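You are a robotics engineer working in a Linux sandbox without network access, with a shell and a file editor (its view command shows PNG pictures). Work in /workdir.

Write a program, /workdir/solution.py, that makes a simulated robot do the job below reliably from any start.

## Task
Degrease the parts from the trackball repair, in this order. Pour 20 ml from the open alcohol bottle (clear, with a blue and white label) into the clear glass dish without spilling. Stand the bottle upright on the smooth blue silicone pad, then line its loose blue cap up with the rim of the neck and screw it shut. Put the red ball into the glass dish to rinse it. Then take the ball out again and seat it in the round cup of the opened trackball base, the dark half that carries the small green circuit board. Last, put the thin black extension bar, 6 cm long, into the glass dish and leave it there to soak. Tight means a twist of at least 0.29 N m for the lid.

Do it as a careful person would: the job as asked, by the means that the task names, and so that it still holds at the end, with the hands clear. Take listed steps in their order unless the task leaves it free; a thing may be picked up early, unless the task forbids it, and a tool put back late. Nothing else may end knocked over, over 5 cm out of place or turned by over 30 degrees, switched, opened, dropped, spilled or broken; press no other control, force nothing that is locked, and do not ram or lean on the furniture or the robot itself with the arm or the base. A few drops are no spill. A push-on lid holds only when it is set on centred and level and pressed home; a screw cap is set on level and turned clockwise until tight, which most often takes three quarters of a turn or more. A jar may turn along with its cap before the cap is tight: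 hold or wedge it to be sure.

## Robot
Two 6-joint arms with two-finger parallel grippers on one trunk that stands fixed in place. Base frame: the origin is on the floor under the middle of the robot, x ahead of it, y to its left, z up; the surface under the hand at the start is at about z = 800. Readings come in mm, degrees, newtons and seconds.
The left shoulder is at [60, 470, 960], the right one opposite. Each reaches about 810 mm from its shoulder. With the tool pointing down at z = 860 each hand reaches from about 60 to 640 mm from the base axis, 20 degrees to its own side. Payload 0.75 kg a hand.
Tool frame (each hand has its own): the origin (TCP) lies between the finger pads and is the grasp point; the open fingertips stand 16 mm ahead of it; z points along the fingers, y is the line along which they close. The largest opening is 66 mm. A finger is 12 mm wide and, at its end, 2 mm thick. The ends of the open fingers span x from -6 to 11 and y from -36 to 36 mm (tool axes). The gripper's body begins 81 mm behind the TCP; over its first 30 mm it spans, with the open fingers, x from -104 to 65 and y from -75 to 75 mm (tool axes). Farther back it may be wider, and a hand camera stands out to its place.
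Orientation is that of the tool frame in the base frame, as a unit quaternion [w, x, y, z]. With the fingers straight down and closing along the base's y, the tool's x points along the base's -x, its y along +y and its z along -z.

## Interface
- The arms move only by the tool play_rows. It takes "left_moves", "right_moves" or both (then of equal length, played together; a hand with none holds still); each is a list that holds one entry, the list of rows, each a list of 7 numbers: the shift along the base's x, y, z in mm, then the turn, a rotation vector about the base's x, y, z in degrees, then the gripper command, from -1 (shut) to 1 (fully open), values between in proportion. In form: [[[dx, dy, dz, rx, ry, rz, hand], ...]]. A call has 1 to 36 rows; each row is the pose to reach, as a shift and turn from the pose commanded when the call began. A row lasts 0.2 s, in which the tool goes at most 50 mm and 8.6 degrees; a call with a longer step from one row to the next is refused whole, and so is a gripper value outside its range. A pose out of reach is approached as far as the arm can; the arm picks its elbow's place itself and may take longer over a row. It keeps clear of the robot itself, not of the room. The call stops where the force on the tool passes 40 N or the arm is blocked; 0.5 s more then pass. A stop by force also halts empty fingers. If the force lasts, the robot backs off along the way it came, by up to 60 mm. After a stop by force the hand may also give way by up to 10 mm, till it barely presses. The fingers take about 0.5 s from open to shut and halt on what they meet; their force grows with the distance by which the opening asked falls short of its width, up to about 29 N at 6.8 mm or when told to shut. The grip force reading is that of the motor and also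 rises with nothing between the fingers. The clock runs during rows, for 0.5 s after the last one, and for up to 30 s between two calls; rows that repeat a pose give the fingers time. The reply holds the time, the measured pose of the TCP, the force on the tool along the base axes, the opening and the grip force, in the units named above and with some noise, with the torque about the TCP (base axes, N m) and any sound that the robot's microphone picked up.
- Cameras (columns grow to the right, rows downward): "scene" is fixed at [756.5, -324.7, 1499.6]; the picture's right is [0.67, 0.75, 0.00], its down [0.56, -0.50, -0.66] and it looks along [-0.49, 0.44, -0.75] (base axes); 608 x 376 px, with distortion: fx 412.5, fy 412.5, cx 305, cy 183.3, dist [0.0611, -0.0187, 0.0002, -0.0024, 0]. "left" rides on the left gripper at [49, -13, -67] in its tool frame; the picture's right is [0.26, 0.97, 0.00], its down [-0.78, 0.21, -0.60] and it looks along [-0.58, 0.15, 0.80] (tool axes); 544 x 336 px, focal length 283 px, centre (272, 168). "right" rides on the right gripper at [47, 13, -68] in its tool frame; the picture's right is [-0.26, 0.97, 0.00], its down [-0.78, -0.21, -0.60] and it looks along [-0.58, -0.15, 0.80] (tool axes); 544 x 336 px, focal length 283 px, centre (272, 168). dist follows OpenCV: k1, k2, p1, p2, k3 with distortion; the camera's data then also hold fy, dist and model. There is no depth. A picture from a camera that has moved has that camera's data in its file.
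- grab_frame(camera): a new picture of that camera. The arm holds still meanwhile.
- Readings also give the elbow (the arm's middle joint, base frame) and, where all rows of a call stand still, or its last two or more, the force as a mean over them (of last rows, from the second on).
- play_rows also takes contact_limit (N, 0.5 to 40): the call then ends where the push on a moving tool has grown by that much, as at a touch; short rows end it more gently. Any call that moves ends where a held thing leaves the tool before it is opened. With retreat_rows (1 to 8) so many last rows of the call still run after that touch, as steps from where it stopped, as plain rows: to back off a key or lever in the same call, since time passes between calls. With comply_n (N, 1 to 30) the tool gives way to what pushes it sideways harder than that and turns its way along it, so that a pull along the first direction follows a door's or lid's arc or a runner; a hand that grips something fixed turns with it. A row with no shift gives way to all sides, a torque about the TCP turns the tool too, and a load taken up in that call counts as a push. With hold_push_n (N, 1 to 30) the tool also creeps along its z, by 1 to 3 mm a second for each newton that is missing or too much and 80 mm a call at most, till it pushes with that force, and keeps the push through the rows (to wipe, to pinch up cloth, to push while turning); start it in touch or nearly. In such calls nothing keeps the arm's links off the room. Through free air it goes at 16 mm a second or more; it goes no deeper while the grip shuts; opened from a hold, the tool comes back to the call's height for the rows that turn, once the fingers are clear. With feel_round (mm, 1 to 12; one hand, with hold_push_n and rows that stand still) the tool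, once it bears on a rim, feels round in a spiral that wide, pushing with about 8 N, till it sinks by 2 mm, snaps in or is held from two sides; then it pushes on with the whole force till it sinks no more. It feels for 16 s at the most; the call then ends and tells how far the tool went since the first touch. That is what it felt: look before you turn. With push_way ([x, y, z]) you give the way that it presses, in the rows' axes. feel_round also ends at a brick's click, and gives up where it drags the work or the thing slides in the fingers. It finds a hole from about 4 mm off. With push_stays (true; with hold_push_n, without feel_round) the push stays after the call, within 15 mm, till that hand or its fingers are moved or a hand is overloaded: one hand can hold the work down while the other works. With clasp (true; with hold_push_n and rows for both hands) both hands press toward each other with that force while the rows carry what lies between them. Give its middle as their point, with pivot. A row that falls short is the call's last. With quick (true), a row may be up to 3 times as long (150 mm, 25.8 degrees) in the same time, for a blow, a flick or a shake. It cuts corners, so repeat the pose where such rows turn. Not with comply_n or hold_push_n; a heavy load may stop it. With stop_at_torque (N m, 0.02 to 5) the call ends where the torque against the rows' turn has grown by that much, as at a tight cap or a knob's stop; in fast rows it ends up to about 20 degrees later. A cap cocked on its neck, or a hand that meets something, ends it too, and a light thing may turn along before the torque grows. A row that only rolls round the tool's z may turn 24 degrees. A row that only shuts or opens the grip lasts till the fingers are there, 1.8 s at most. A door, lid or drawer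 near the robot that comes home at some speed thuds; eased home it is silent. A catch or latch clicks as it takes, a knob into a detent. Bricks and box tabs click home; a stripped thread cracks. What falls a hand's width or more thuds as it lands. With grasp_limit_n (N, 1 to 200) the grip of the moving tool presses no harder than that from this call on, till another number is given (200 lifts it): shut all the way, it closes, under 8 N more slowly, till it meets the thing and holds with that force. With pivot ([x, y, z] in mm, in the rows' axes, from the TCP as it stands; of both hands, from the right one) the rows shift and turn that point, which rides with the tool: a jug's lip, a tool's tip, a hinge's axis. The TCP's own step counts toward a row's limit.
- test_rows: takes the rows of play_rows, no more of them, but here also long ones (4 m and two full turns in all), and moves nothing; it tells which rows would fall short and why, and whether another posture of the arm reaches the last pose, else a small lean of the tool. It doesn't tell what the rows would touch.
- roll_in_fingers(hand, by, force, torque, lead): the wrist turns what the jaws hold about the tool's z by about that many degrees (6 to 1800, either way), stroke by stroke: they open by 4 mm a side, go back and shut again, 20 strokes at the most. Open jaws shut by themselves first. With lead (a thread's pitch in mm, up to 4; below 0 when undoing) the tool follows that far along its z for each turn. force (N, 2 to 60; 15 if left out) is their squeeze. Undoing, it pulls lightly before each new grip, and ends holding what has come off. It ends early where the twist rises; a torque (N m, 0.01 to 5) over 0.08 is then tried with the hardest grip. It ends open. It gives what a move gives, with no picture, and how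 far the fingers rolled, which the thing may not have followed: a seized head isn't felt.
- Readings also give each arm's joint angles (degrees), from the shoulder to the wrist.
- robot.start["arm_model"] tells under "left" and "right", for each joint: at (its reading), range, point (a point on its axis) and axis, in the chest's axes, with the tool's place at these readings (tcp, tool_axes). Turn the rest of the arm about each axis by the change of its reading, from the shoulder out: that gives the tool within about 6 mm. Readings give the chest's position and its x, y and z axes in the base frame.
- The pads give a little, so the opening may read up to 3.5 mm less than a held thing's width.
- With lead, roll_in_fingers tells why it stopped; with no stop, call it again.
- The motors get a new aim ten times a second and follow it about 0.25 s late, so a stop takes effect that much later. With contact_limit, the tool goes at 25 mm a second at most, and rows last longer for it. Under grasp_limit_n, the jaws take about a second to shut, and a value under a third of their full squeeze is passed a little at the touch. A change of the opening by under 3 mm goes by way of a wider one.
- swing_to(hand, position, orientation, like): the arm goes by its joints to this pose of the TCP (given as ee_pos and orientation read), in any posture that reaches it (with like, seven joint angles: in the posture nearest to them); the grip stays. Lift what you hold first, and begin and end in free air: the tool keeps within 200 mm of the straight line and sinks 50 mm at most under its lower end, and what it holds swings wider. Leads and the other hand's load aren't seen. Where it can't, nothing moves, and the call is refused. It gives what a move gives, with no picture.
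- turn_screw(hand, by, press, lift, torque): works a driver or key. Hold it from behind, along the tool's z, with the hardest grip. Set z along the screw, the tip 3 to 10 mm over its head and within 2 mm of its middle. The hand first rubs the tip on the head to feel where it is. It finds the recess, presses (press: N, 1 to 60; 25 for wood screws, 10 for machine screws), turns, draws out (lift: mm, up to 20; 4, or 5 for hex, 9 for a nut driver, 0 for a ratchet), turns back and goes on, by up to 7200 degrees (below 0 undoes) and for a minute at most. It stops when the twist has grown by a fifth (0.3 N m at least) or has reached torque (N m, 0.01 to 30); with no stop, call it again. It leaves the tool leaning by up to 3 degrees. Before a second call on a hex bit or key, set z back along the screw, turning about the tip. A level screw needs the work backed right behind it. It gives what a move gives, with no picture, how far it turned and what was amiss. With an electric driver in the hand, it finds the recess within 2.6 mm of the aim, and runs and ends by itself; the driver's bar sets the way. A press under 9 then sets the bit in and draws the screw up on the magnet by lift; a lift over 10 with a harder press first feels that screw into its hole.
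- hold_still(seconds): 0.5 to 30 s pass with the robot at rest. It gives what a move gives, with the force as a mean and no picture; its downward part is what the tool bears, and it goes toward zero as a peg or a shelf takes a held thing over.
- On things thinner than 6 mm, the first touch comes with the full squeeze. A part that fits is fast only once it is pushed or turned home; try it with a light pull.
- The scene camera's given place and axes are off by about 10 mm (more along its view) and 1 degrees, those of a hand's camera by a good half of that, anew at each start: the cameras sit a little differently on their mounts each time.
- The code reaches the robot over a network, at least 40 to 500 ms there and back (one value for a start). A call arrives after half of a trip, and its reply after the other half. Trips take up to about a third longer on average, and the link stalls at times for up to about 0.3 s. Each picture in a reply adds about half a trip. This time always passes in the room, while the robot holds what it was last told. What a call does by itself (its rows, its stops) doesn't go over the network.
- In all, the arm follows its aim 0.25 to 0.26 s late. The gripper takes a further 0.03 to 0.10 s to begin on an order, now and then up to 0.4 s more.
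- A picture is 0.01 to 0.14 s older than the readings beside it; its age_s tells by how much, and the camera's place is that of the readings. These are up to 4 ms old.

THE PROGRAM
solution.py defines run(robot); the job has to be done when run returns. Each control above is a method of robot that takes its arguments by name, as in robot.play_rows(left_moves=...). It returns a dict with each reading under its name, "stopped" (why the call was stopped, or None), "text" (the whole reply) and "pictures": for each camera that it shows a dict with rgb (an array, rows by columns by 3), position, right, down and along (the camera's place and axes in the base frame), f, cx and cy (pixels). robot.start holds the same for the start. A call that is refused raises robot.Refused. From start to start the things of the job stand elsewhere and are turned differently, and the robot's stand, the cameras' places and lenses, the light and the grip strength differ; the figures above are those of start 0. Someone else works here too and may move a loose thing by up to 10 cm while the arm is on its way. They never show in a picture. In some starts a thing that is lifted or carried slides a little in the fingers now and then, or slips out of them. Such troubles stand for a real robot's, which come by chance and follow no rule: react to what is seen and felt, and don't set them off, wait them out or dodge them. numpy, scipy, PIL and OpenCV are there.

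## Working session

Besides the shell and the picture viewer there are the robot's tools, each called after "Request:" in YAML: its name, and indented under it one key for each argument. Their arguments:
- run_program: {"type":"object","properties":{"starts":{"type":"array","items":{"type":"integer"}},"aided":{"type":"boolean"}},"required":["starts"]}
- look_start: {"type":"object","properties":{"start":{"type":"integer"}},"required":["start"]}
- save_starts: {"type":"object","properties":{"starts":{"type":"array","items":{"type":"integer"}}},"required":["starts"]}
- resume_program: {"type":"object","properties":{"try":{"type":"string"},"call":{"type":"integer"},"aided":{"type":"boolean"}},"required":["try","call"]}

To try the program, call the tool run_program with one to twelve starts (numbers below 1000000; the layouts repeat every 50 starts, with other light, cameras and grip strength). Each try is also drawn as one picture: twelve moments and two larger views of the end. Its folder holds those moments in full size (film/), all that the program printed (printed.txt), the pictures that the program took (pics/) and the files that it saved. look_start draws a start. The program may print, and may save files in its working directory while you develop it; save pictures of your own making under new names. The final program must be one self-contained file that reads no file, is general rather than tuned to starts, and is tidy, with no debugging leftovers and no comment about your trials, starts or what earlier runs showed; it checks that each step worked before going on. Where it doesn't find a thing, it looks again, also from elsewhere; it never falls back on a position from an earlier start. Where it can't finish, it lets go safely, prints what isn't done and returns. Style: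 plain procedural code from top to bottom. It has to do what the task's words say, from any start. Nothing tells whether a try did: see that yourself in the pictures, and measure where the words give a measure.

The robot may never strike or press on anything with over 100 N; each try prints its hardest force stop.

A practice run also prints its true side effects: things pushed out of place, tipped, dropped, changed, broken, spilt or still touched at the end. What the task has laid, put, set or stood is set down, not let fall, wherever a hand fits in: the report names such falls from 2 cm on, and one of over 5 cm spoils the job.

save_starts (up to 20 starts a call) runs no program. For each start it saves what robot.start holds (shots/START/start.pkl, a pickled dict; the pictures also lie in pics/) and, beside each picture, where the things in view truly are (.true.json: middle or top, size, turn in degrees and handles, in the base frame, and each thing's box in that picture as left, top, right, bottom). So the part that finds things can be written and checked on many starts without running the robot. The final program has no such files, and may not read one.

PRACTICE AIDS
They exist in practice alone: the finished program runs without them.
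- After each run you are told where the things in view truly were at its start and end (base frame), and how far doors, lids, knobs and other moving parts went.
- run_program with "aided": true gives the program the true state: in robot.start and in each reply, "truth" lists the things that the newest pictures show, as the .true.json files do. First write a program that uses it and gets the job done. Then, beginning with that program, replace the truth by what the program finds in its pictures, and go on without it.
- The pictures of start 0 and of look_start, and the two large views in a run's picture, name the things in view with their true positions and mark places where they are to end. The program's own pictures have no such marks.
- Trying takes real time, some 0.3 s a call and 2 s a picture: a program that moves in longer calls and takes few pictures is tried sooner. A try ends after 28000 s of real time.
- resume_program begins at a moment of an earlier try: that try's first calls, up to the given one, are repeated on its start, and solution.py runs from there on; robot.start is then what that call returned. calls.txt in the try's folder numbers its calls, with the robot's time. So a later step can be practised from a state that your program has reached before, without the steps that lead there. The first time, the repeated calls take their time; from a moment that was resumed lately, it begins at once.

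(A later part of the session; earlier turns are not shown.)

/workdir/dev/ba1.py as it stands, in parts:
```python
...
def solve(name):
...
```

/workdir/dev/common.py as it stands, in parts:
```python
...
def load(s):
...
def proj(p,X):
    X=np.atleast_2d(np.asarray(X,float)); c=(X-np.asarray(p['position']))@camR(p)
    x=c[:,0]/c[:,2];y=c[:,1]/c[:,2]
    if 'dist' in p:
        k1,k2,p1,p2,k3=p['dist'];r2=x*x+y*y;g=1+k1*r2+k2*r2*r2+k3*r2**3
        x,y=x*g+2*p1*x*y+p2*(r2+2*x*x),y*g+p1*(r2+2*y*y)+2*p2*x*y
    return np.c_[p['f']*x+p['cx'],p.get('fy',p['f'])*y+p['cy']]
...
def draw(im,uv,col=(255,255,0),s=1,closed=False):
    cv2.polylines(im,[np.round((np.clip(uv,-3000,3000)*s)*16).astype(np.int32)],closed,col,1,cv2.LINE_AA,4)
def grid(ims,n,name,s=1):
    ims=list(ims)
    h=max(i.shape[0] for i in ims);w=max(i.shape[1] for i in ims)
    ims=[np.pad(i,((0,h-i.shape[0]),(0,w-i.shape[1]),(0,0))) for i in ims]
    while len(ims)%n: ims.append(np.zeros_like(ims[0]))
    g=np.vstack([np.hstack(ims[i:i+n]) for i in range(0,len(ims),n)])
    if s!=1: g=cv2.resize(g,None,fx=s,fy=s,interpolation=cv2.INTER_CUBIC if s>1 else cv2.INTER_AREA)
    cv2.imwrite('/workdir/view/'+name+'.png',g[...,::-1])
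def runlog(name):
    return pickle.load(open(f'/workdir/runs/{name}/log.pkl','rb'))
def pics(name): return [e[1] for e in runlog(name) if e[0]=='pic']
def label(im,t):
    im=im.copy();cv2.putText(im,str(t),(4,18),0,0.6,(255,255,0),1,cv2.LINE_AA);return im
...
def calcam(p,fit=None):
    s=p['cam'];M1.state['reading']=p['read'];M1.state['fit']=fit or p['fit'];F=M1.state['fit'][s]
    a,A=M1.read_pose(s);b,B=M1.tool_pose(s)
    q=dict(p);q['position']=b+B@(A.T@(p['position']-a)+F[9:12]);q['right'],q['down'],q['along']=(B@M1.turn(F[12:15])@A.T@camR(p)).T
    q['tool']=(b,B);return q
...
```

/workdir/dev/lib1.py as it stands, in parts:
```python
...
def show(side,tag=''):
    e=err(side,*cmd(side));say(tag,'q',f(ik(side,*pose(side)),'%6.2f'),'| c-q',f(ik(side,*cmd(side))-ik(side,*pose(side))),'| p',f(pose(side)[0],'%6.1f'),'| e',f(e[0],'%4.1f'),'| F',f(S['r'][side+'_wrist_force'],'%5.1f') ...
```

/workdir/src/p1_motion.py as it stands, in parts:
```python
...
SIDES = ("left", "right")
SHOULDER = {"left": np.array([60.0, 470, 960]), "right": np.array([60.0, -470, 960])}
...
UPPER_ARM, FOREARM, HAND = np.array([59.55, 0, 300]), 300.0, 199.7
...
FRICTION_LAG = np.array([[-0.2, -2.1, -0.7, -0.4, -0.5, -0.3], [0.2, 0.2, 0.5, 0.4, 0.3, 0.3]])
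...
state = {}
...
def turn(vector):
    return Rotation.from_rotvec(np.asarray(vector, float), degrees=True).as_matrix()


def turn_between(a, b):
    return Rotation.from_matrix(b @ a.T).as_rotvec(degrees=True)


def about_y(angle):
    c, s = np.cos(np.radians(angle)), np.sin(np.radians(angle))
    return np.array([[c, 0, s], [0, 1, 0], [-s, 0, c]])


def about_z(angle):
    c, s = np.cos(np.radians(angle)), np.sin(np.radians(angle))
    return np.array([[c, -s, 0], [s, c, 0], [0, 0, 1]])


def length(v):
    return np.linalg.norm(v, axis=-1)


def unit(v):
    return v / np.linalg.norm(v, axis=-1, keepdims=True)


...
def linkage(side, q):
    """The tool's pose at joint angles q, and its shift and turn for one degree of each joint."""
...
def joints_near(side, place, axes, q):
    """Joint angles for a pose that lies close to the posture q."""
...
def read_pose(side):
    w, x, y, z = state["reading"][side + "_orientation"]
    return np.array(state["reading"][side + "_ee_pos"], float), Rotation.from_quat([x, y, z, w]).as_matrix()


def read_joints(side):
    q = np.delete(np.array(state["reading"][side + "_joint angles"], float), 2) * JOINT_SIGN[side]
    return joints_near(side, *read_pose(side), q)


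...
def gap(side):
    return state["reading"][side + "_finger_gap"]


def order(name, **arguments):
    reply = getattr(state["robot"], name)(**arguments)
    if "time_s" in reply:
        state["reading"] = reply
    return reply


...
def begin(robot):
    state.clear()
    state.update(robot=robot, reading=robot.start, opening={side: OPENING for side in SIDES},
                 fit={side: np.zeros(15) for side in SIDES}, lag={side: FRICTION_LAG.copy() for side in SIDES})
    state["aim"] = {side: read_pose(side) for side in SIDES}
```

```bash
cd /workdir/dev; cat ba1.py; cat kin0.py; cat e2.py | head -40
```

```text
from common import *
from scipy.spatial.transform import Rotation as Rot
import sys, time
X0,X1,Y0,Y1=190,820,-450,450
xs=np.arange(X0,X1,1.);ys=np.arange(Y0,Y1,1.)
G=np.stack(np.meshgrid(xs,ys,indexing='ij'),-1).reshape(-1,2)
def fmask(cam):
    if cam=='scene': return np.ones((376,608),np.uint8)
    m=np.ones((336,544),np.uint8)
    cv2.fillPoly(m,[np.array([(0,55),(205,62),(205,110),(110,336),(0,336)]),np.array([(345,105),(380,100),(544,180),(544,336),(370,336),(345,180)])],0)
    return m if cam=='left' else m[:,::-1].copy()
def rect(p,z=800.):
    X=np.c_[G,np.full(len(G),z)];sh=(len(xs),len(ys))
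    c=(X-p['position'])@camR(p)
    uv=proj(p,X).reshape(*sh,2).astype(np.float32)-0.5
    d=np.linalg.norm(X-p['position'],axis=1)
    ok=((c[:,2]>10)&((p['position'][2]-801)/d>0.4)).reshape(sh)
    rgb=cv2.remap(cv2.GaussianBlur(p['rgb'].astype(np.float32),(0,0),0.6),uv[...,0],uv[...,1],cv2.INTER_LINEAR)
    m=(cv2.remap(fmask(p['cam']).astype(np.float32),uv[...,0],uv[...,1],cv2.INTER_LINEAR)>0.99)&ok
    return rgb,m
def norm(rgb,m,s1=1.0,s2=10):
    im=np.log(rgb.mean(2)+10);w=m.astype(np.float32)
    bl=lambda a,s: cv2.GaussianBlur(a*w,(0,0),s)/(cv2.GaussianBlur(w,(0,0),s)+1e-4)
    h=bl(im,s1)-bl(im,s2); h=h/np.sqrt(bl(h*h,15)+0.0005)
    return np.clip(128+45*h*w,0,255).astype(np.uint8)
def bare(rgb,m):
    b=cv2.GaussianBlur(rgb,(0,0),1.5);sat=(b.max(2)-b.min(2))/(b.max(2)+15)
    return cv2.erode((m&(sat<0.25)).astype(np.uint8),np.ones((7,7),np.uint8))>0
def ray(p,uv):
    uv=np.asarray(uv,float).reshape(-1,2)
    if 'dist' in p:
        K=np.array([[p['f'],0,p['cx']],[0,p['fy'],p['cy']],[0,0,1]]);n=cv2.undistortPoints(uv[:,None],K,np.array(p['dist']))[:,0]
    else: n=(uv-[p['cx'],p['cy']])/p['f']
    return np.c_[n,np.ones(len(n))]
def tocam(p,X):
    c=(X-p['position'])@camR(p);return c/c[:,2:]
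def setpose(p,t,R): p['position']=t;p['right'],p['down'],p['along']=R.T
def skew(v):
    z=np.zeros(len(v));return np.stack([np.c_[z,-v[:,2],v[:,1]],np.c_[v[:,2],z,-v[:,0]],np.c_[-v[:,1],v[:,0],z]],1)
def sift_matches(P):
    sift=cv2.SIFT_create(1500,contrastThreshold=0.02);F=[]
    for p in P:
        rgb,m=rect(p);im=norm(rgb,m)
        kp=sift.detect(im,cv2.erode(m.astype(np.uint8),np.ones((9,9),np.uint8)))
        kp=list({(k.pt,k.size):k for k in kp}.values())
        for k in kp:k.angle=0
        kp,d=sift.compute(im,kp)
        F.append((np.array([[k.pt[1]+X0,k.pt[0]+Y0,800] for k in kp]),d))
    M=[]
    for i in range(len(P)):
        for j in range(i):
            (a,da),(b,db)=F[i],F[j]
            if len(a)<10 or len(b)<10: continue
            D=(da*da).sum(1)[:,None]+(db*db).sum(1)-2*da@db.T
            D[np.hypot(a[:,None,0]-b[:,0],a[:,None,1]-b[:,1])>80]=1e9
            o=np.argsort(D,1)[:,:2];r=np.arange(len(a))
            ok=(D[r,o[:,0]]<0.7*D[r,o[:,1]])&(D[r,o[:,0]]<300**2)
            if ok.sum()<10: continue
            A,B=a[ok],b[o[ok,0]]
            H,inl=cv2.findHomography(A[:,:2],B[:,:2],cv2.RANSAC,2.0)
            if H is None or inl.sum()<12: continue
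            inl=inl[:,0]>0
            M.append((i,j,tocam(P[i],A[inl]),tocam(P[j],B[inl]),np.full(inl.sum(),801.5)))
    return M
def ncc_matches(P,rad=6,h=15,step=20):
    I=[]
    for p in P:
        rgb,m=rect(p);b=bare(rgb,m);I.append((norm(rgb,b,1.2,8),cv2.erode(b.astype(np.uint8),np.ones((2*h+1,2*h+1),np.uint8))))
    M=[];k=h+rad
    gx,gy=np.meshgrid(np.arange(k,len(xs)-k,step),np.arange(k,len(ys)-k,step),indexing='ij');gx=gx.ravel();gy=gy.ravel()
    for i in range(len(P)):
        for j in range(i):
            ok=(I[i][1][gx,gy]>0)&(I[j][1][gx,gy]>0);A=[];B=[]
            for x,y in zip(gx[ok],gy[ok]):
                c=cv2.matchTemplate(I[j][0][x-k:x+k+1,y-k:y+k+1],I[i][0][x-h:x+h+1,y-h:y+h+1],cv2.TM_CCOEFF_NORMED)
                u,v=np.unravel_index(c.argmax(),c.shape)
                if c[u,v]<0.7 or min(u,v)==0 or max(u,v)==2*rad: continue
                g=np.array([c[u+1,v]-c[u-1,v],c[u,v+1]-c[u,v-1]])/2
                xy=(c[u+1,v+1]+c[u-1,v-1]-c[u+1,v-1]-c[u-1,v+1])/4
                H=np.array([[c[u+1,v]+c[u-1,v]-2*c[u,v],xy],[xy,c[u,v+1]+c[u,v-1]-2*c[u,v]]])
                if np.linalg.eigvalsh(H)[1]>-0.015: continue
                s=-np.linalg.solve(H,g)
                A.append((x+X0,y+Y0,800));B.append((x+X0+u-rad+s[0],y+Y0+v-rad+s[1],800))
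            if len(A)>=4: M.append((i,j,tocam(P[i],np.array(A,float)),tocam(P[j],np.array(B)),np.full(len(A),800.)))
    return M
def ba(P,M,anch=(),sig=0.5,it=8):
    n=len(P)
    for t in range(it):
        H=np.zeros((6*n,6*n));g=np.zeros(6*n);E=[]
        for i,j,a,b,z in M:
            p,q=P[i],P[j];d=a@camR(p).T;v=d*((z-p['position'][2])/d[:,2])[:,None];X=p['position']+v
            w=X-q['position'];c=w@camR(q);r=(c[:,:2]/c[:,2:]-b[:,:2])*q['f']
            Jp=np.zeros((len(a),2,3));Jp[:,0,0]=Jp[:,1,1]=1/c[:,2];Jp[:,:,2]=-c[:,:2]/c[:,2:]**2;Jp=Jp@camR(q).T*q['f']
            Pl=np.eye(3)-np.einsum('ni,j->nij',d/d[:,2:],[0,0,1])
            J=np.concatenate([Jp@Pl,-Jp@Pl@skew(v),-Jp,Jp@skew(w)],2)
            s=sig*np.sqrt(.5+.5*(np.linalg.norm(v,axis=1)/p['f']/np.linalg.norm(w,axis=1)*q['f'])**2)
            e=np.linalg.norm(r,axis=1)/s;E.append(e*sig);k=max(2,60/3**t) if it>6 else 2
            wt=(1/s/np.sqrt(1+(e/k)**2))
            J=(J*wt[:,None,None]).reshape(-1,12);r=(r*wt[:,None]).ravel();ix=np.r_[6*i:6*i+6,6*j:6*j+6]
            H[np.ix_(ix,ix)]+=J.T@J;g[ix]+=J.T@r
        EA=[]
        for j,X,b,nrm in anch:
            q=P[j];w=X-q['position'];c=w@camR(q);r=((c[:,:2]/c[:,2:]-b[:,:2])*q['f']*nrm).sum(1)
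            Jp=np.zeros((len(X),2,3));Jp[:,0,0]=Jp[:,1,1]=1/c[:,2];Jp[:,:,2]=-c[:,:2]/c[:,2:]**2;Jp=Jp@camR(q).T*q['f']
            J=np.einsum('ni,nij->nj',nrm,np.concatenate([-Jp,Jp@skew(w)],2));wt=1/0.4/np.sqrt(1+(r/(1 if t>1 else 10))**2);EA.append(np.abs(r))
            J=J*wt[:,None];H[6*j:6*j+6,6*j:6*j+6]+=J.T@J;g[6*j:6*j+6]+=J.T@(r*wt)
        for i,p in enumerate(P):
            r=np.r_[p['position']-p['t0'],Rot.from_matrix(camR(p)@p['R0'].T).as_rotvec()];w=1/np.array([10]*3+[.06]*3)**2
            H[6*i:6*i+6,6*i:6*i+6]+=np.diag(w);g[6*i:6*i+6]+=w*r
        s=-np.linalg.solve(H,g).reshape(n,6)
        for p,d in zip(P,s): setpose(p,p['position']+d[:3],Rot.from_rotvec(d[3:]).as_matrix()@camR(p))
    C=np.sqrt(np.diag(np.linalg.inv(H))).reshape(n,6)
    for p,c in zip(P,C): p['sd']=c
    E=np.concatenate(E);print('ba',len(M),len(E),np.median(E).round(2),np.median(np.concatenate(EA)).round(2) if EA else '')
def pad_anchors(P,pc,rng):
    out=[];cs=np.array([[60,75],[60,-75],[-60,-75],[-60,75]],float)
    for j,p in enumerate(P):
        f=p['rgb'].astype(np.float32);bl=f.mean(2);blue=f[...,2]-f[...,0];m=fmask(p['cam']);XX=[];B=[];N=[]
        for k in range(4):
            a,b=cs[k],cs[(k+1)%4];nn=(a+b)/np.linalg.norm(a+b)
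            for t in np.linspace(.1,.9,16):
                X=np.r_[pc[:2]+a+(b-a)*t,803.]
                if (p['position'][:2]-X[:2])@nn>0:
                    if (p['position'][:2]-X[:2])@nn>0.3*(p['position'][2]-800): continue
                    X[2]=802
                if (X-p['position'])@p['along']<30: continue
                u=proj(p,[X,X+np.r_[(b-a)/100,0],X+np.r_[nn,0]]);tg=u[1]-u[0];n=np.array([-tg[1],tg[0]])/np.linalg.norm(tg);n*=np.sign(n@(u[2]-u[0]))
                s=np.arange(-rng,rng+.01,.25);pts=(u[0]+s[:,None]*n-.5).astype(np.float32)
                sm=lambda im: cv2.remap(im,pts[None,:,0],pts[None,:,1],cv2.INTER_LINEAR)[0]
                if sm(m).min()<1: continue
                v=sm(bl);w=sm(blue)
                if w[0]<40 or w[-1]>15 or v[0]<v[-1]+40: continue
                if rng>5: v=w
                e=np.clip((v-v[-3:].mean())/(v[:3].mean()-v[-3:].mean()),0,1).sum()*.25-.125-rng
                XX.append(X);B.append(u[0]+e*n);N.append(n)
        if XX: out.append((j,np.array(XX),ray(p,B),np.array(N)))
    return out
def solve(name):
    L=runlog(name);P=[p for p in pics(name) if p['tag']=='' and p['cam']!='scene']
    pc=np.array([t['top'] for t in L[0][1]['truth'] if t['name']=='blue silicone pad' and 'top' in t][0])
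    for p in P:
        p['t0']=p['position'].copy();p['R0']=Rot.from_matrix(camR(p)).as_matrix();setpose(p,p['t0'],p['R0'])
    t=time.time();M=sift_matches(P);print(time.time()-t);ba(P,M,sig=1)
    M=sift_matches(P);ba(P,M,sig=1)
    ba(P,M,pad_anchors(P,pc,18),sig=1);ba(P,M,pad_anchors(P,pc,8),sig=1)
    for k in range(2):
        M2=ncc_matches(P);print(time.time()-t);ba(P,M2,pad_anchors(P,pc,4),it=5)
    pickle.dump([{k:v for k,v in p.items()} for p in P],open(f'/workdir/runs/{name}/poses.pkl','wb'))
    return P
if __name__=='__main__':
    for name in sys.argv[1:]:
        P=solve(name)
        if len(sys.argv)==2:
          for p in P: print(p['cam'],(p['position']-p['t0']).round(1),Rot.from_matrix(camR(p)@p['R0'].T).as_rotvec(degrees=True).round(2),p['sd'][:3].max().round(2))
from common import *
from scipy.spatial.transform import Rotation as Rot
import sys
np.set_printoptions(linewidth=200,suppress=True,precision=2)
def chain(m,q):
    R=np.eye(3);t=np.zeros(3);ax=[];pt=[]
    for k in (0,1,3,4,5,6):
        a=np.array(m['axis'][k]);p=np.array(m['point'][k]);ax.append(R@a);pt.append(R@p+t+[0,0,960])
        r=Rot.from_rotvec(a*(q[k]-m['at'][k]),degrees=True).as_matrix();t=R@(p-r@p)+t;R=R@r
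    return np.array(ax),np.array(pt),R@m['tcp']+t+[0,0,960],R@np.array(m['tool_axes']).T
def gravity(ax,pt,tcp,R):
    ms=[(0.8,(pt[1]*.3+pt[2]*.7),1),(0.75,(pt[2]*.4+pt[4]*.6),2),(0.75,tcp-R@[10,0,115],5)]
    return np.array([sum(m*9.81*ax[k]@np.cross((c-pt[k])/1000,[0,0,-1]) for m,c,l in ms if k<=l) for k in range(6)])
def cols(m,p):
    q=p['read'][p['cam']+'_joint angles'];ax,pt,tcp,R=chain(m,q);c=p['t0'];d=np.pi/180
    J=[np.r_[np.cross(ax[k],c-pt[k])*d,ax[k]] for k in range(6)]
    C={'q%d'%k:J[k] for k in range(6)}
    for k in range(3): C['ct%d'%k]=np.r_[R[:,k],0,0,0];C['cr%d'%k]=np.r_[0,0,0,R[:,k]]
    g=gravity(ax,pt,tcp,R)
    for k in (1,2,3,4,5): C['g%d'%k]=J[k]*g[k]
    for k in (3,4,5): C['b%d'%k]=J[k]*np.tanh(g[k]/.05)
    for k in range(3): e=np.eye(3)[k];C['t%d'%k]=np.r_[e,0,0,0];C['r%d'%k]=np.r_[np.cross(e,c-pt[0])*d,e]
    C['l1']=np.r_[(pt[2]-pt[1])/306,0,0,0];C['l2']=np.r_[(pt[4]-pt[2])/300,0,0,0]
    return C,g
if __name__=='__main__':
  for name in sys.argv[1:]:
    P=pickle.load(open(f'/workdir/runs/{name}/poses.pkl','rb'));am=runlog(name)[0][1]['arm_model']
    for side in ('left','right'):
        Q=[p for p in P if p['cam']==side and p['sd'][:3].max()<1.2]
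        y=np.array([np.r_[p['position']-p['t0'],Rot.from_matrix(camR(p)@p['R0'].T).as_rotvec(degrees=True)] for p in Q])
        C=[cols(am[side],p)[0] for p in Q];w=np.array([1,1,1,5,5,5])
        for pre in (('q','c'),('q','c','g'),('q','c','g','t'),('q','c','g','t','r'),('q','c','g','t','r','l','b')):
            ks=[k for k in C[0] if k.startswith(pre)]
            A=np.array([[c[k]*w for k in ks] for c in C]).transpose(0,2,1).reshape(-1,len(ks))
            x=np.linalg.solve(A.T@A+np.diag([1 if k[:2]=='cr' or k[0]=='r' else .01 for k in ks]),A.T@(y*w).ravel());r=y-(A@x).reshape(-1,6)/w
            print(name,side,pre,r.std(0))
            if len(pre)in(3,4,7):print('    ',' '.join('%s=%.2f'%kv for kv in zip(ks,x)))
def exp(robot):
    side='left';p=np.array([420,150,930.]);R=ori(az(side,p))
    goto(side,p,R);show(side,'arr')
    call('hold_still',seconds=3);show(side,'hld')
    call('hold_still',seconds=10);show(side,'hld')
    q0=ik(side,p,R)
    for j,st in ((0,.15),(1,.3),(2,.4),(3,.7),(4,.7),(5,.7)):
        for k in (1,2,3,4,3,2,1,0,-1,-2,-3,0):
            q=q0.copy();q[j]+=k*st
            play(side,[fk(side,q)]);show(side,'j%d %2d'%(j,k))
```

```bash
cd /workdir/dev; python3 -c "
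from common import *
P=pics('004_start3');print(len(P))
ims=[label(p['rgb'][::-1,::-1],'%d %s'%(i,p['cam'])) for i,p in enumerate(P) if p['cam']!='scene' and p['tag']!='grip']
grid(ims[::2][:20],5,'a',0.65)
print({k:v for k,v in P[0].items() if k not in('rgb','truth','read')})
st,tr=load(5);print({k:v for k,v in st['pictures']['scene'].items() if k!='rgb'});print(st.keys())
"
```

```text
54
{'position': array([ 275.3,  135. , 1096.1]), 'right': array([-0.25,  0.97,  0.01]), 'down': array([0.78, 0.2 , 0.59]), 'along': array([ 0.57,  0.16, -0.81]), 'f': 283.1, 'cx': 272.0, 'cy': 168.0, 'age_s': 0.093, 'cam': 'left', 'tag': ''}
{'position': array([ 558.7,  625.5, 1339. ]), 'right': array([-0.94,  0.33,  0.  ]), 'down': array([ 0.18,  0.5 , -0.85]), 'along': array([-0.28, -0.8 , -0.53]), 'f': 467.9, 'cx': 305.0, 'cy': 183.3, 'fy': 468.0, 'dist': array([ 0.06, -0.02,  0.  , -0.  ,  0.  ]), 'model': 'radial', 'age_s': 0.038}
dict_keys(['stopped', 'text', 'time_s', 'left_ee_pos', 'left_orientation', 'left_wrist_force', 'left_wrist_torque', 'left_finger_gap', 'left_finger_force', 'left_joint angles', 'left_elbow', 'right_ee_pos', 'right_orientation', 'right_wrist_force', 'right_wrist_torque', 'right_finger_gap', 'right_finger_force', 'right_joint angles', 'right_elbow', 'chest position', 'chest axes', 'pictures', 'arm_model'])
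```

View /workdir/view/a.png

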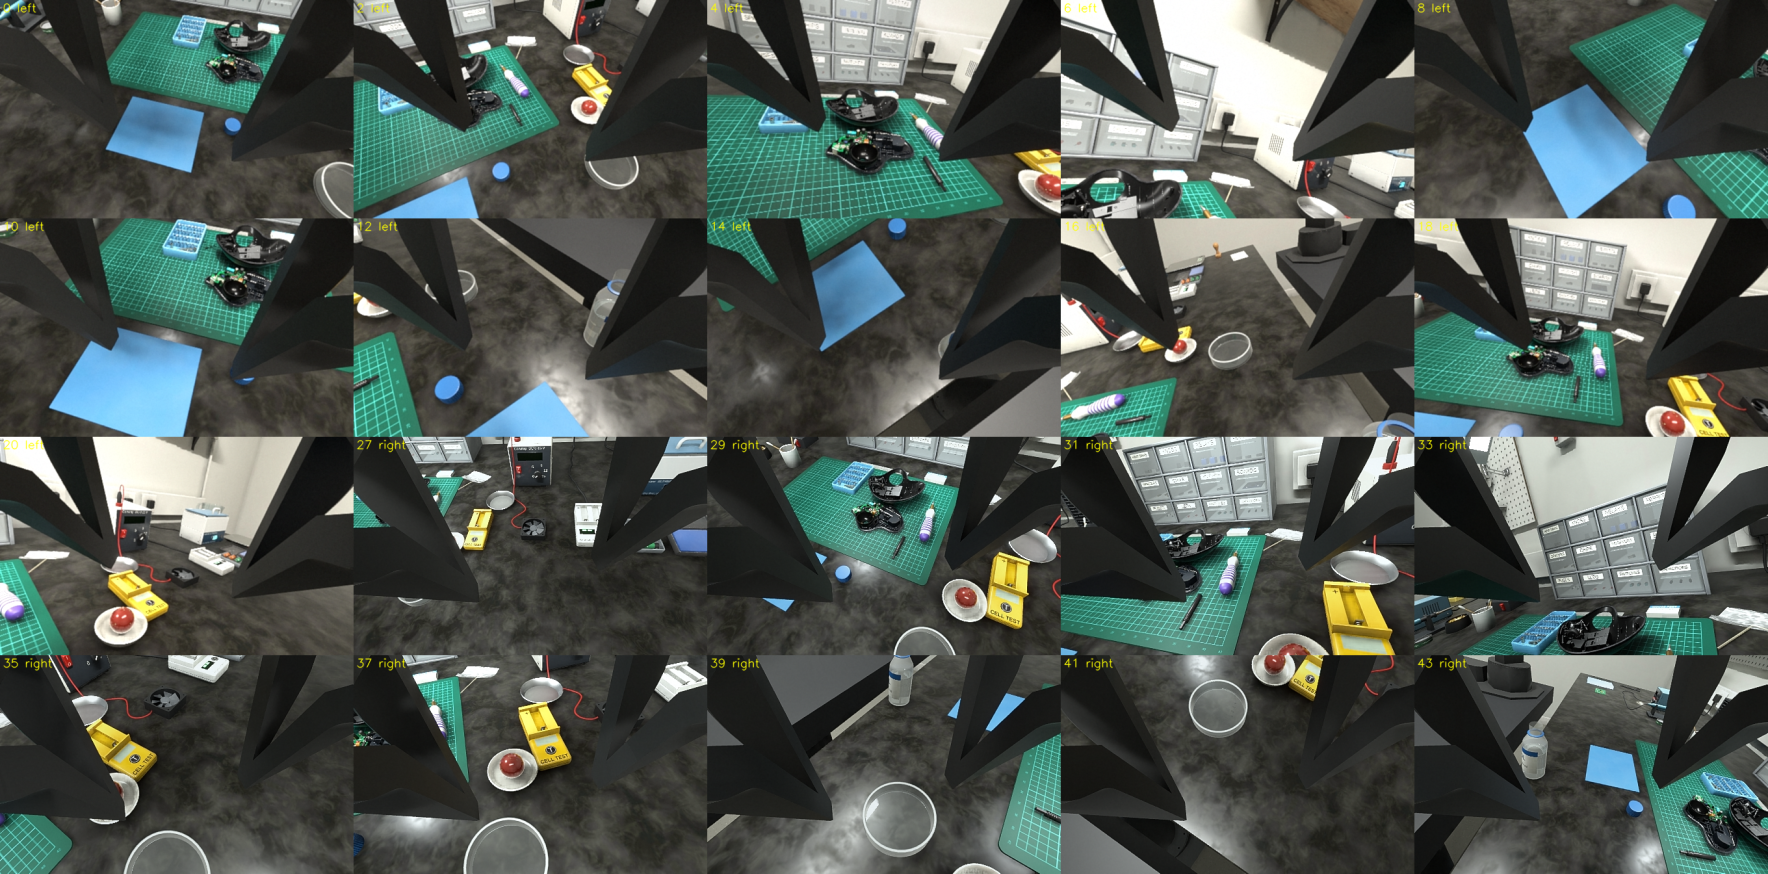

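```bash
cd /workdir/dev; cat > t.py <<'E'
from common import *
CAL={0:{'left':np.array([0.57, -0.22, 0.38, -1.81, -0.92, -2.65, -1.29, 1.41, 0.75, -5.6, -2.3, -9.17, -0.08, -0.21, -0.0]),
 'right':np.array([-1.03, -0.61, 0.71, 3.33, -1.79, 1.77, -2.62, -1.5, 2.23, 1.57, 7.61, 2.64, -0.11, -0.51, 0.03])},
 3:{'left':np.array([0.88,-0.08,0.19,-2.77,-1.39,0.84,-4.38,2.92,1.66,0.96,-3.52,-5.53,-0.44,-0.03,0.04]),'right':np.array([-0.66,0.03,-0.22,1.96,-0.86,0.03,-4.3,-2.55,0.6,-0.56,2.92,-6.64,-0.68,0.05,-0.02])}}
FINGER=np.array([[-6,0,16],[6,0,16],[-6,3,16],[6,3,16],[-32,0,-62],[32,0,-62],[-32,36,-66],[32,36,-66]],float)
ims=[]
for s in (0,3):
  for p in pics('004_start%d'%s):
    if p['tag']!='grip': continue
    g=p['read'][p['cam']+'_finger_gap']
    if g<20: continue
    q=calcam(p,CAL[s]);b,B=q['tool'];im=(255*(p['rgb']/255)**.5).astype(np.uint8)
    for sg in (1,-1):
        X=b+((FINGER+[0,g/2,0])*[1,sg,1])@B.T
        uv=proj(q,X)
        for i in range(4):
            Y=X[i]+np.linspace(0,1,9)[:,None]*(X[i+4]-X[i]);Y=Y[(Y-q['position'])@q['along']>3];draw(im,proj(q,Y),[(255,0,0),(255,255,0),(0,255,0),(0,255,255)][i])
    ims.append(im[::-1,::-1])
grid(ims,4,'a',0.8)
seen={}
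for s in range(40):
    st,tr=load(s);y0=tr['blue silicone pad_top']['top'][1]-150 if 'blue silicone pad_top' in tr else None
    if y0 is None: continue
    for k,t in tr.items():
        if 'foot_top_z' in t and t['foot_top_z'][1]>835: seen[k]=(t['centre'][0],t['centre'][1]-y0,t['size'],t['foot_top_z'][1])
for k,v in seen.items(): print(k,v)
E
python3 t.py; grep -n "for\|POS" e1.py | head -20
```

```text
alcohol bottle (298.0, -53.0, [44.0, 44.0, 108.0], 908.0)
red trackball ball (500.0, -190.0, [34.0, 34.0, 34.0], 841.0)
trackball top shell (713.0, 26.0, [143.0, 132.0, 34.0], 837.0)
2:    for side,sg in (('left',1),('right',-1)):
10:        for p,yaw,lean,roll in L:
16:            print(side,p,e1,err(side,p,R),S['r'][side+'_joint angles'],S['r'][side+'_wrist_force'])
18:        for g in (0,-0.6,-1,1):
19:            move(side,grip=g);print(g,S['r'][side+'_finger_gap'],S['r'][side+'_finger_force']);snap(side,'grip')
```

View /workdir/view/a.png

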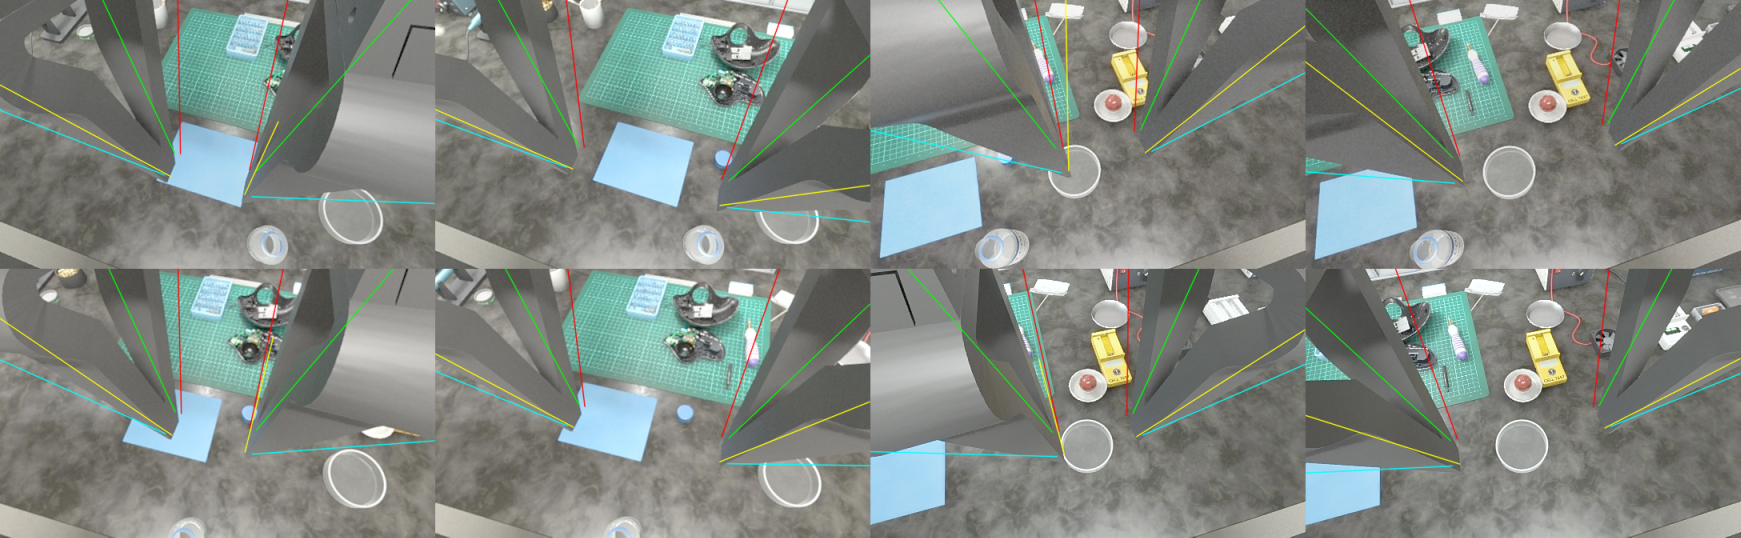

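```bash
cd /workdir; sed -n 1,12p dev/e1.py; cat > src/p2_camera.py <<'E'


# ---------------------------------------------------------------- the cameras

TABLE = 800.0
BENCH = (np.array([190.0, -420]), np.array([760.0, 420]))
# A calibration holds 6 joint offsets, a shift of the arm's foot, and the camera's shift and turn.
FIT_SPREAD = np.array([2.0] * 6 + [4.0] * 3 + [7.0] * 3 + [0.5] * 3)
SCENE_SPREAD = np.array([1.0] * 9 + [12.0] * 3 + [1.0] * 3)


def box(xs, ys, zs):
    return np.array([[x, y, z] for x in xs for y in ys for z in zs], float)


def camera_pose(view, fit):
    place, axes = view["given"]
    if view["camera"] == "scene":
        return place + fit[9:12], turn(fit[12:]) @ axes
    mount, mount_axes = state["mount"][view["camera"]]
    place, axes, _ = linkage(view["camera"], view["joints"][view["camera"]] + fit[:6])
    return place + fit[6:9] + axes @ (mount + fit[9:12]), axes @ turn(fit[12:]) @ mount_axes


def project(view, points):
    """The pixels at which points appear; those behind the camera land far outside the picture."""
    local = (points - view["place"]) @ view["axes"]
    depth = np.maximum(local[..., 2], 1e-3)
    x, y = local[..., 0] / depth, local[..., 1] / depth
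    if view["distortion"] is not None:
        k1, k2, p1, p2, k3 = view["distortion"]
        r2 = np.minimum(x * x + y * y, 1.5)
        gain = 1 + r2 * (k1 + r2 * (k2 + r2 * k3))
        x, y = x * gain + 2 * p1 * x * y + p2 * (r2 + 2 * x * x), y * gain + 2 * p2 * x * y + p1 * (r2 + 2 * y * y)
    return np.clip(np.stack([x, y], -1) * view["focal"] + view["centre"], -2e4, 2e4)


def sample(image, pixels):
    flat = pixels.reshape(len(pixels), -1, 2).astype(np.float32)
    return cv2.remap(image, flat, None, cv2.INTER_LINEAR).reshape(pixels.shape[:-1] + image.shape[2:])


def robot_parts(view):
    """Point clouds whose hulls cover the fingers, hands and arms that a view may show."""
    parts = []
    for side in SIDES:
        fit = state["fit"][side]
        q = view["joints"][side] + fit[:6]
        place, axes, _ = linkage(side, q)
        tip, root = box((-7, 7), (0, 4), [17]), box((-33, 33), (0, 38), [-62])
        finger = np.linspace(tip, root, 12).reshape(-1, 3) + [0, view["gaps"][side] / 2, 0]
        shapes = [finger, finger * [1, -1, 1]]
        if side != view["camera"]:
            shapes += [box((-35, 65), (-60, 60), (-62, -210)), box((-112, 0), (-25, 25), (-85, -140))]
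            elbow = SHOULDER[side] + about_z(q[0]) @ about_y(q[1]) @ UPPER_ARM
            for end in (SHOULDER[side], place - HAND * axes[:, 2]):
                parts.append((np.linspace(elbow, end, 6)[:, None] + box(*[(-32, 32)] * 3)).reshape(-1, 3))
        parts += [place + fit[6:9] + shape @ axes.T for shape in shapes]
    return parts


def place_view(view, margin=5):
    """Give a view its calibrated pose and a mask of the pixels that the robot leaves free."""
    view["place"], view["axes"] = camera_pose(view, state["fit"][view["camera"]])
    free = np.ones(view["rgb"].shape[:2], np.float32)
    for part in robot_parts(view):
        ahead = part[(part - view["place"]) @ view["axes"][:, 2] > 5]
        if len(ahead) > 2:
            cv2.fillConvexPoly(free, cv2.convexHull(project(view, ahead).astype(np.int32)), 0)
    view["free"] = cv2.erode(free, np.ones((margin, margin)), borderValue=0)
    return view


def make_view(camera, picture):
    place = np.array(picture["position"], float)
    axes = Rotation.from_matrix(np.array([picture["right"], picture["down"], picture["along"]], float).T).as_matrix()
    joints = {side: read_joints(side) for side in SIDES}
    if camera in SIDES:
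        tool, tool_axes = read_pose(camera)
        mount, mount_axes = state["mount"].setdefault(camera, (tool_axes.T @ (place - tool), tool_axes.T @ axes))
        tool_axes = axes @ mount_axes.T
        joints[camera] = joints_near(camera, place - tool_axes @ mount, tool_axes, joints[camera])
    return place_view({
        "camera": camera, "rgb": np.array(picture["rgb"], np.float32), "given": (place, axes), "joints": joints,
        "gaps": {side: gap(side) for side in SIDES}, "distortion": picture.get("dist"),
        "focal": np.array([picture["f"], picture.get("fy", picture["f"])]),
        "centre": np.array([picture["cx"], picture["cy"]]) - 0.5})


def look(camera):
    return make_view(camera, order("grab_frame", camera=camera)["pictures"][camera])


def plane(area, z, step):
    """A grid of points over a level area (low corner, high corner); rows run along x."""
    x, y = np.meshgrid(np.arange(area[0][0], area[1][0], step), np.arange(area[0][1], area[1][1], step), indexing="ij")
    return np.stack([x, y, np.full(x.shape, z)], -1)


def blur(image, sigma):
    return cv2.GaussianBlur(image.astype(np.float32), (0, 0), sigma)


def table_grain(view, points, step):
    """The grain of the bare table as seen from above, and where it shows."""
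    pixels = project(view, points)
    rgb = sample(blur(view["rgb"], 0.5 * step), pixels)
    soft = blur(rgb, 1.5)
    grey = np.ptp(soft, axis=2) < 0.25 * (soft.max(2) + 15)
    steep = unit(view["place"] - points)[..., 2] > 0.4
    bare = cv2.erode(np.float32((sample(view["free"], pixels) > 0.99) & grey & steep), np.ones((5, 5)))
    shade = np.log(rgb.mean(2) + 10)

    def smooth(image, sigma):
        return blur(image * bare, sigma) / (blur(bare, sigma) + 1e-4)

    grain = smooth(shade, 1.1) - smooth(shade, 7)
    return np.tanh(bare * grain / np.sqrt(smooth(grain**2, 8) + 5e-4) / 2), bare


def peak(scores):
    """The highest score, and its row and column to a fraction of a cell; None if it is no clear peak."""
    i, j = np.unravel_index(scores.argmax(), scores.shape)
    c = scores[i - 1:i + 2, j - 1:j + 2]
    if c.shape != (3, 3):
        return None
    mixed = (c[2, 2] + c[0, 0] - c[2, 0] - c[0, 2]) / 4
    curve = np.array([[c[2, 1] + c[0, 1] - 2 * c[1, 1], mixed], [mixed, c[1, 2] + c[1, 0] - 2 * c[1, 1]]])
    if np.linalg.eigvalsh(curve)[1] > -0.012:
        return None
    return c[1, 1], np.array([i, j]) - np.linalg.solve(curve, [(c[2, 1] - c[0, 1]) / 2, (c[1, 2] - c[1, 0]) / 2])


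def match_grain(views, step, reach, half=14):
    """Spots of the table that two views share: rows of (view, view, ray in one, ray in the other)."""
    points = plane((BENCH[0] - reach * step, BENCH[1]), TABLE, step)
    grains, shown = zip(*(table_grain(view, points, step) for view in views))
    wide = half + reach
    lattice = np.zeros(points.shape[:2], bool)
    lattice[wide:-wide:half + 2, wide:-wide:half + 2] = True
    usable = [lattice & (cv2.blur(bare, (2 * half + 1, 2 * half + 1)) > 0.93) for bare in shown]
    matches = []
    for a in range(len(views)):
        for b in range(a):
            for i, j in np.argwhere(usable[a] & usable[b]):
                best = peak(cv2.matchTemplate(grains[b][i - wide:i + wide + 1, j - wide:j + wide + 1],
                                              grains[a][i - half:i + half + 1, j - half:j + half + 1],
                                              cv2.TM_CCOEFF_NORMED))
                if best and best[0] > 0.65:
                    twin = points[i, j] + np.r_[(best[1] - reach) * step, 0]
                    matches.append(np.r_[a, b, (points[i, j] - views[a]["place"]) @ views[a]["axes"],
                                         (twin - views[b]["place"]) @ views[b]["axes"]])
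    return np.array(matches).reshape(-1, 8)


def calibrate(views):
    """Fit the arms' and cameras' errors so that all views agree on the table's grain.

    Returns, for each hand, how many of its views are borne out by others.
    """
    cameras = SIDES + ("scene",)
    spread = np.array([FIT_SPREAD, FIT_SPREAD, SCENE_SPREAD])

    def misses(scaled):
        fits = dict(zip(cameras, scaled.reshape(3, -1) * spread))
        places, axes = map(np.array, zip(*(camera_pose(view, fits[view["camera"]]) for view in views)))
        spots = []
        for k in (0, 1):
            rays = np.einsum("nij,nj->ni", axes[pairs[:, k]], matches[:, 2 + 3 * k:5 + 3 * k])
            origins = places[pairs[:, k]]
            spots.append(origins[:, :2] + rays[:, :2] * (TABLE - origins[:, 2:]) / rays[:, 2:])
        return spots[0] - spots[1]

    scaled = (np.array([state["fit"][camera] for camera in cameras]) / spread).ravel()
    for step, reach, margin, tolerances in ((2.0, 36, 41, (30, 10, 4, 2)), (1.5, 10, 15, (4, 2, 1)), (1.0, 5, 9, (1, 0.7))):
        matches = match_grain([place_view(view, margin if view["camera"] in SIDES else 9) for view in views], step, reach)
        pairs = matches[:, :2].astype(int)
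        for tolerance in tolerances:
            weight = 0.5 / np.hypot(tolerance, length(misses(scaled)))[:, None]
            scaled = least_squares(lambda x: np.r_[(misses(x) * weight).ravel(), x], scaled, max_nfev=5).x
        state["fit"] = dict(zip(cameras, scaled.reshape(3, -1) * spread))
    agreed = np.bincount(pairs[length(misses(scaled)) < 1.5].ravel(), minlength=len(views))
    for view in views:
        place_view(view)
    return {side: sum(n > 20 for n, view in zip(agreed, views) if view["camera"] == side) for side in SIDES}
E
python3 - <<'E'
s=open('/workdir/src/p1_motion.py').read()
s=s.replace("""                 fit={side: np.zeros(15) for side in SIDES}, lag={side: FRICTION_LAG.copy() for side in SIDES})""","""                 fit={camera: np.zeros(15) for camera in SIDES + ("scene",)}, mount={},
                 lag={side: FRICTION_LAG.copy() for side in SIDES})""")
open('/workdir/src/p1_motion.py','w').write(s)
E
cat > dev/off.py <<'E'
"""offline access to the program's own functions"""
import pickle,glob,time,sys,json
from common import grid,label,draw,runlog,pics,load
for _f in sorted(glob.glob('/workdir/src/p[0-9]*.py')): exec(compile(open(_f).read(),_f,'exec'))
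np.set_printoptions(linewidth=200,suppress=True,precision=2)
class FakeRobot:
    class Refused(Exception): pass
    def __init__(s,start): s.start=start
def open_run(name):
    L=runlog(name);begin(FakeRobot(L[0][1]))
    first=[make_view(c,p) for c,p in L[0][1]['pictures'].items()]
    return L,first
def as_view(p,fit=None):
    state['reading']=p['read']
    if fit is not None: state['fit']=dict(state['fit'],**fit)
    v=make_view(p['cam'],p);v['tag']=p.get('tag');v['call']=p.get('call');v['truth']={t['name']+('_top' if 'top' in t else ''):t for t in p.get('truth') or []};return v
def u8(a): return np.clip(a,0,255).astype(np.uint8)
E
cat > dev/t.py <<'E'
from off import *
for name in ('004_start0','004_start3'):
    L,first=open_run(name)
    P=pickle.load(open(f'/workdir/runs/{name}/poses.pkl','rb'));raw=[p for p in pics(name) if p['tag']=='' and p['cam']!='scene']
    V=[as_view(p) for p in raw]
    for sub in (range(22),[2,8,10,12,14,18],[2,8,12,16,20]):
        state['fit']={k:np.zeros(15) for k in state['fit']}
        t=time.process_time();r=calibrate(first+[V[i+k] for i in sub for k in (0,22)]);print(name,r,round(time.process_time()-t,1))
        for k,v in state['fit'].items(): print('  ',k,v)
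        E=[]
        for v,p in zip(V,P):
            if p['sd'][:3].max()>1.2: continue
            place_view(v);R=np.array([p['right'],p['down'],p['along']]).T
            E.append(np.r_[v['place']-p['position'],turn_between(R,v['axes'])])
        print('  mean',np.mean(E,0),'sd',np.std(E,0))
E
cd dev; python3 t.py
```

```text
def exp(robot):
    for side,sg in (('left',1),('right',-1)):
        oth='right' if side=='left' else 'left'
        po=np.array([300,-sg*380,1080]);move(oth,po,ori(az(oth,po)))
        snap(side)
        L=[((330,100,1100),0,-10,0),((400,60,1050),-40,0,0),((420,150,980),-80,0,0),((480,120,950),-30,25,0),((540,60,930),None,40,0),((560,40,960),None,50,0),
           ((400,150,950),0,0,0),((400,150,950),40,0,0),((400,150,950),90,0,0),((400,150,950),0,0,0),((400,150,950),-70,0,0),((400,150,950),-140,0,0),
           ((300,200,980),None,30,0),((300,200,980),None,-25,0),((350,100,1000),None,-30,0),((350,100,1000),None,20,60),((350,100,1000),None,20,-60),
           ((400,0,1000),-10,30,0),((400,0,1000),-90,30,0),((380,-80,980),None,35,0),((330,100,1100),0,-10,0)]
        for p,yaw,lean,roll in L:
            p=np.array(p)*[1,sg,1]
            R=ori(az(side,p) if yaw is None else sg*yaw,lean,sg*roll)
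004_start0 {'left': np.int64(21), 'right': np.int64(20)} 39.7
   left [ 0.79 -0.24  0.36 -1.88 -0.86 -2.48  0.69  1.34 -1.04 -4.82 -3.03 -9.92 -0.1  -0.29 -0.14]
   right [-0.87 -0.28  0.08  3.27 -1.54  1.66 -0.29 -1.62 -0.06  2.1   8.23  2.74  0.06 -0.56  0.07]
   scene [-0.    0.    0.   -0.   -0.    0.   -0.   -0.    0.   -3.6   2.5   3.8   0.67 -0.29  0.45]
  mean [ 2.63  1.78 -0.87 -0.07 -0.05  0.2 ] sd [0.66 0.84 0.86 0.11 0.14 0.06]
004_start0 {'left': np.int64(6), 'right': np.int64(6)} 8.5
   left [ 0.62 -0.06  0.33 -1.9  -0.96 -2.45  0.22 -0.91 -1.91 -5.27 -2.02 -9.86 -0.06 -0.37 -0.14]
   right [-1.   -1.12  2.2   3.34 -2.83  1.65  0.93  1.   -0.84  1.54  8.43 -0.29  0.14 -0.51  0.07]
   scene [ -0.     0.     0.    -0.     0.     0.    -0.     0.     0.   -10.35  -0.75  -2.47   0.83  -0.36   0.2 ]
  mean [ 1.98 -0.2  -2.98 -0.08 -0.02 -0.02] sd [1.11 2.   0.8  0.13 0.15 0.13]
004_start0 {'left': np.int64(6), 'right': np.int64(6)} 8.3
   left [  0.77   0.1    0.43  -1.89  -1.14  -2.37   0.28   0.02  -0.84  -5.55  -2.78 -11.68  -0.15  -0.21  -0.13]
   right [-0.98 -0.51  1.69  3.52 -2.93  1.53  0.65 -0.02  4.68  1.77  8.08  3.6   0.12 -0.61  0.06]
   scene [-0.    0.    0.   -0.   -0.   -0.    0.    0.    0.   -8.41  0.03 -3.46  0.91 -0.28  0.19]
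  mean [ 3.14  1.01 -2.65  0.09  0.06  0.07] sd [0.87 1.92 1.12 0.13 0.16 0.14]
004_start3 {'left': np.int64(23), 'right': np.int64(22)} 43.4
   left [ 0.88 -0.06  0.17 -2.87 -1.25  0.9   0.58  2.45  0.8   1.25 -3.44 -5.79 -0.41 -0.11  0.07]
   right [-0.67  0.07 -0.24  1.96 -0.82  0.02 -0.18 -1.94  0.58 -0.61  2.99 -6.48 -0.65  0.06 -0.01]
   scene [ 0.   -0.    0.    0.   -0.   -0.    0.   -0.   -0.   -3.62 -4.58 -3.77  0.57 -0.59  0.78]
  mean [ 4.53  0.22 -0.27 -0.04  0.06 -0.03] sd [0.54 0.45 0.32 0.07 0.1  0.04]
004_start3 {'left': np.int64(7), 'right': np.int64(7)} 9.1
   left [ 0.85 -0.09  0.17 -2.89 -1.26  0.81  0.62  2.27  0.63  1.09 -3.56 -5.51 -0.43 -0.12  0.06]
   right [-0.74 -0.09 -0.13  1.98 -0.78 -0.01 -0.13 -1.78 -0.4  -0.56  2.97 -6.81 -0.68  0.04 -0.01]
   scene [-0.    0.   -0.   -0.   -0.    0.    0.    0.   -0.   -4.39 -4.43 -3.87  0.53 -0.62  0.79]
  mean [ 4.41 -0.39 -0.4  -0.04  0.06 -0.02] sd [0.52 0.43 0.37 0.08 0.1  0.04]
004_start3 {'left': np.int64(6), 'right': np.int64(6)} 8.6
   left [ 0.91 -0.09  0.08 -2.8  -1.09  0.92  0.49  1.86 -1.31  1.2  -3.84 -7.08 -0.49 -0.11  0.07]
   right [-0.71  0.03 -0.21  2.01 -0.86 -0.   -0.09 -1.31 -0.48 -0.89  3.06 -7.38 -0.64  0.11 -0.01]
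   scene [-0.   -0.    0.   -0.   -0.   -0.    0.    0.    0.   -3.61 -5.02 -5.11  0.63 -0.56  0.73]
  mean [ 4.68  0.32 -0.44  0.04  0.04 -0.05] sd [0.56 0.8  0.33 0.09 0.11 0.04]
```

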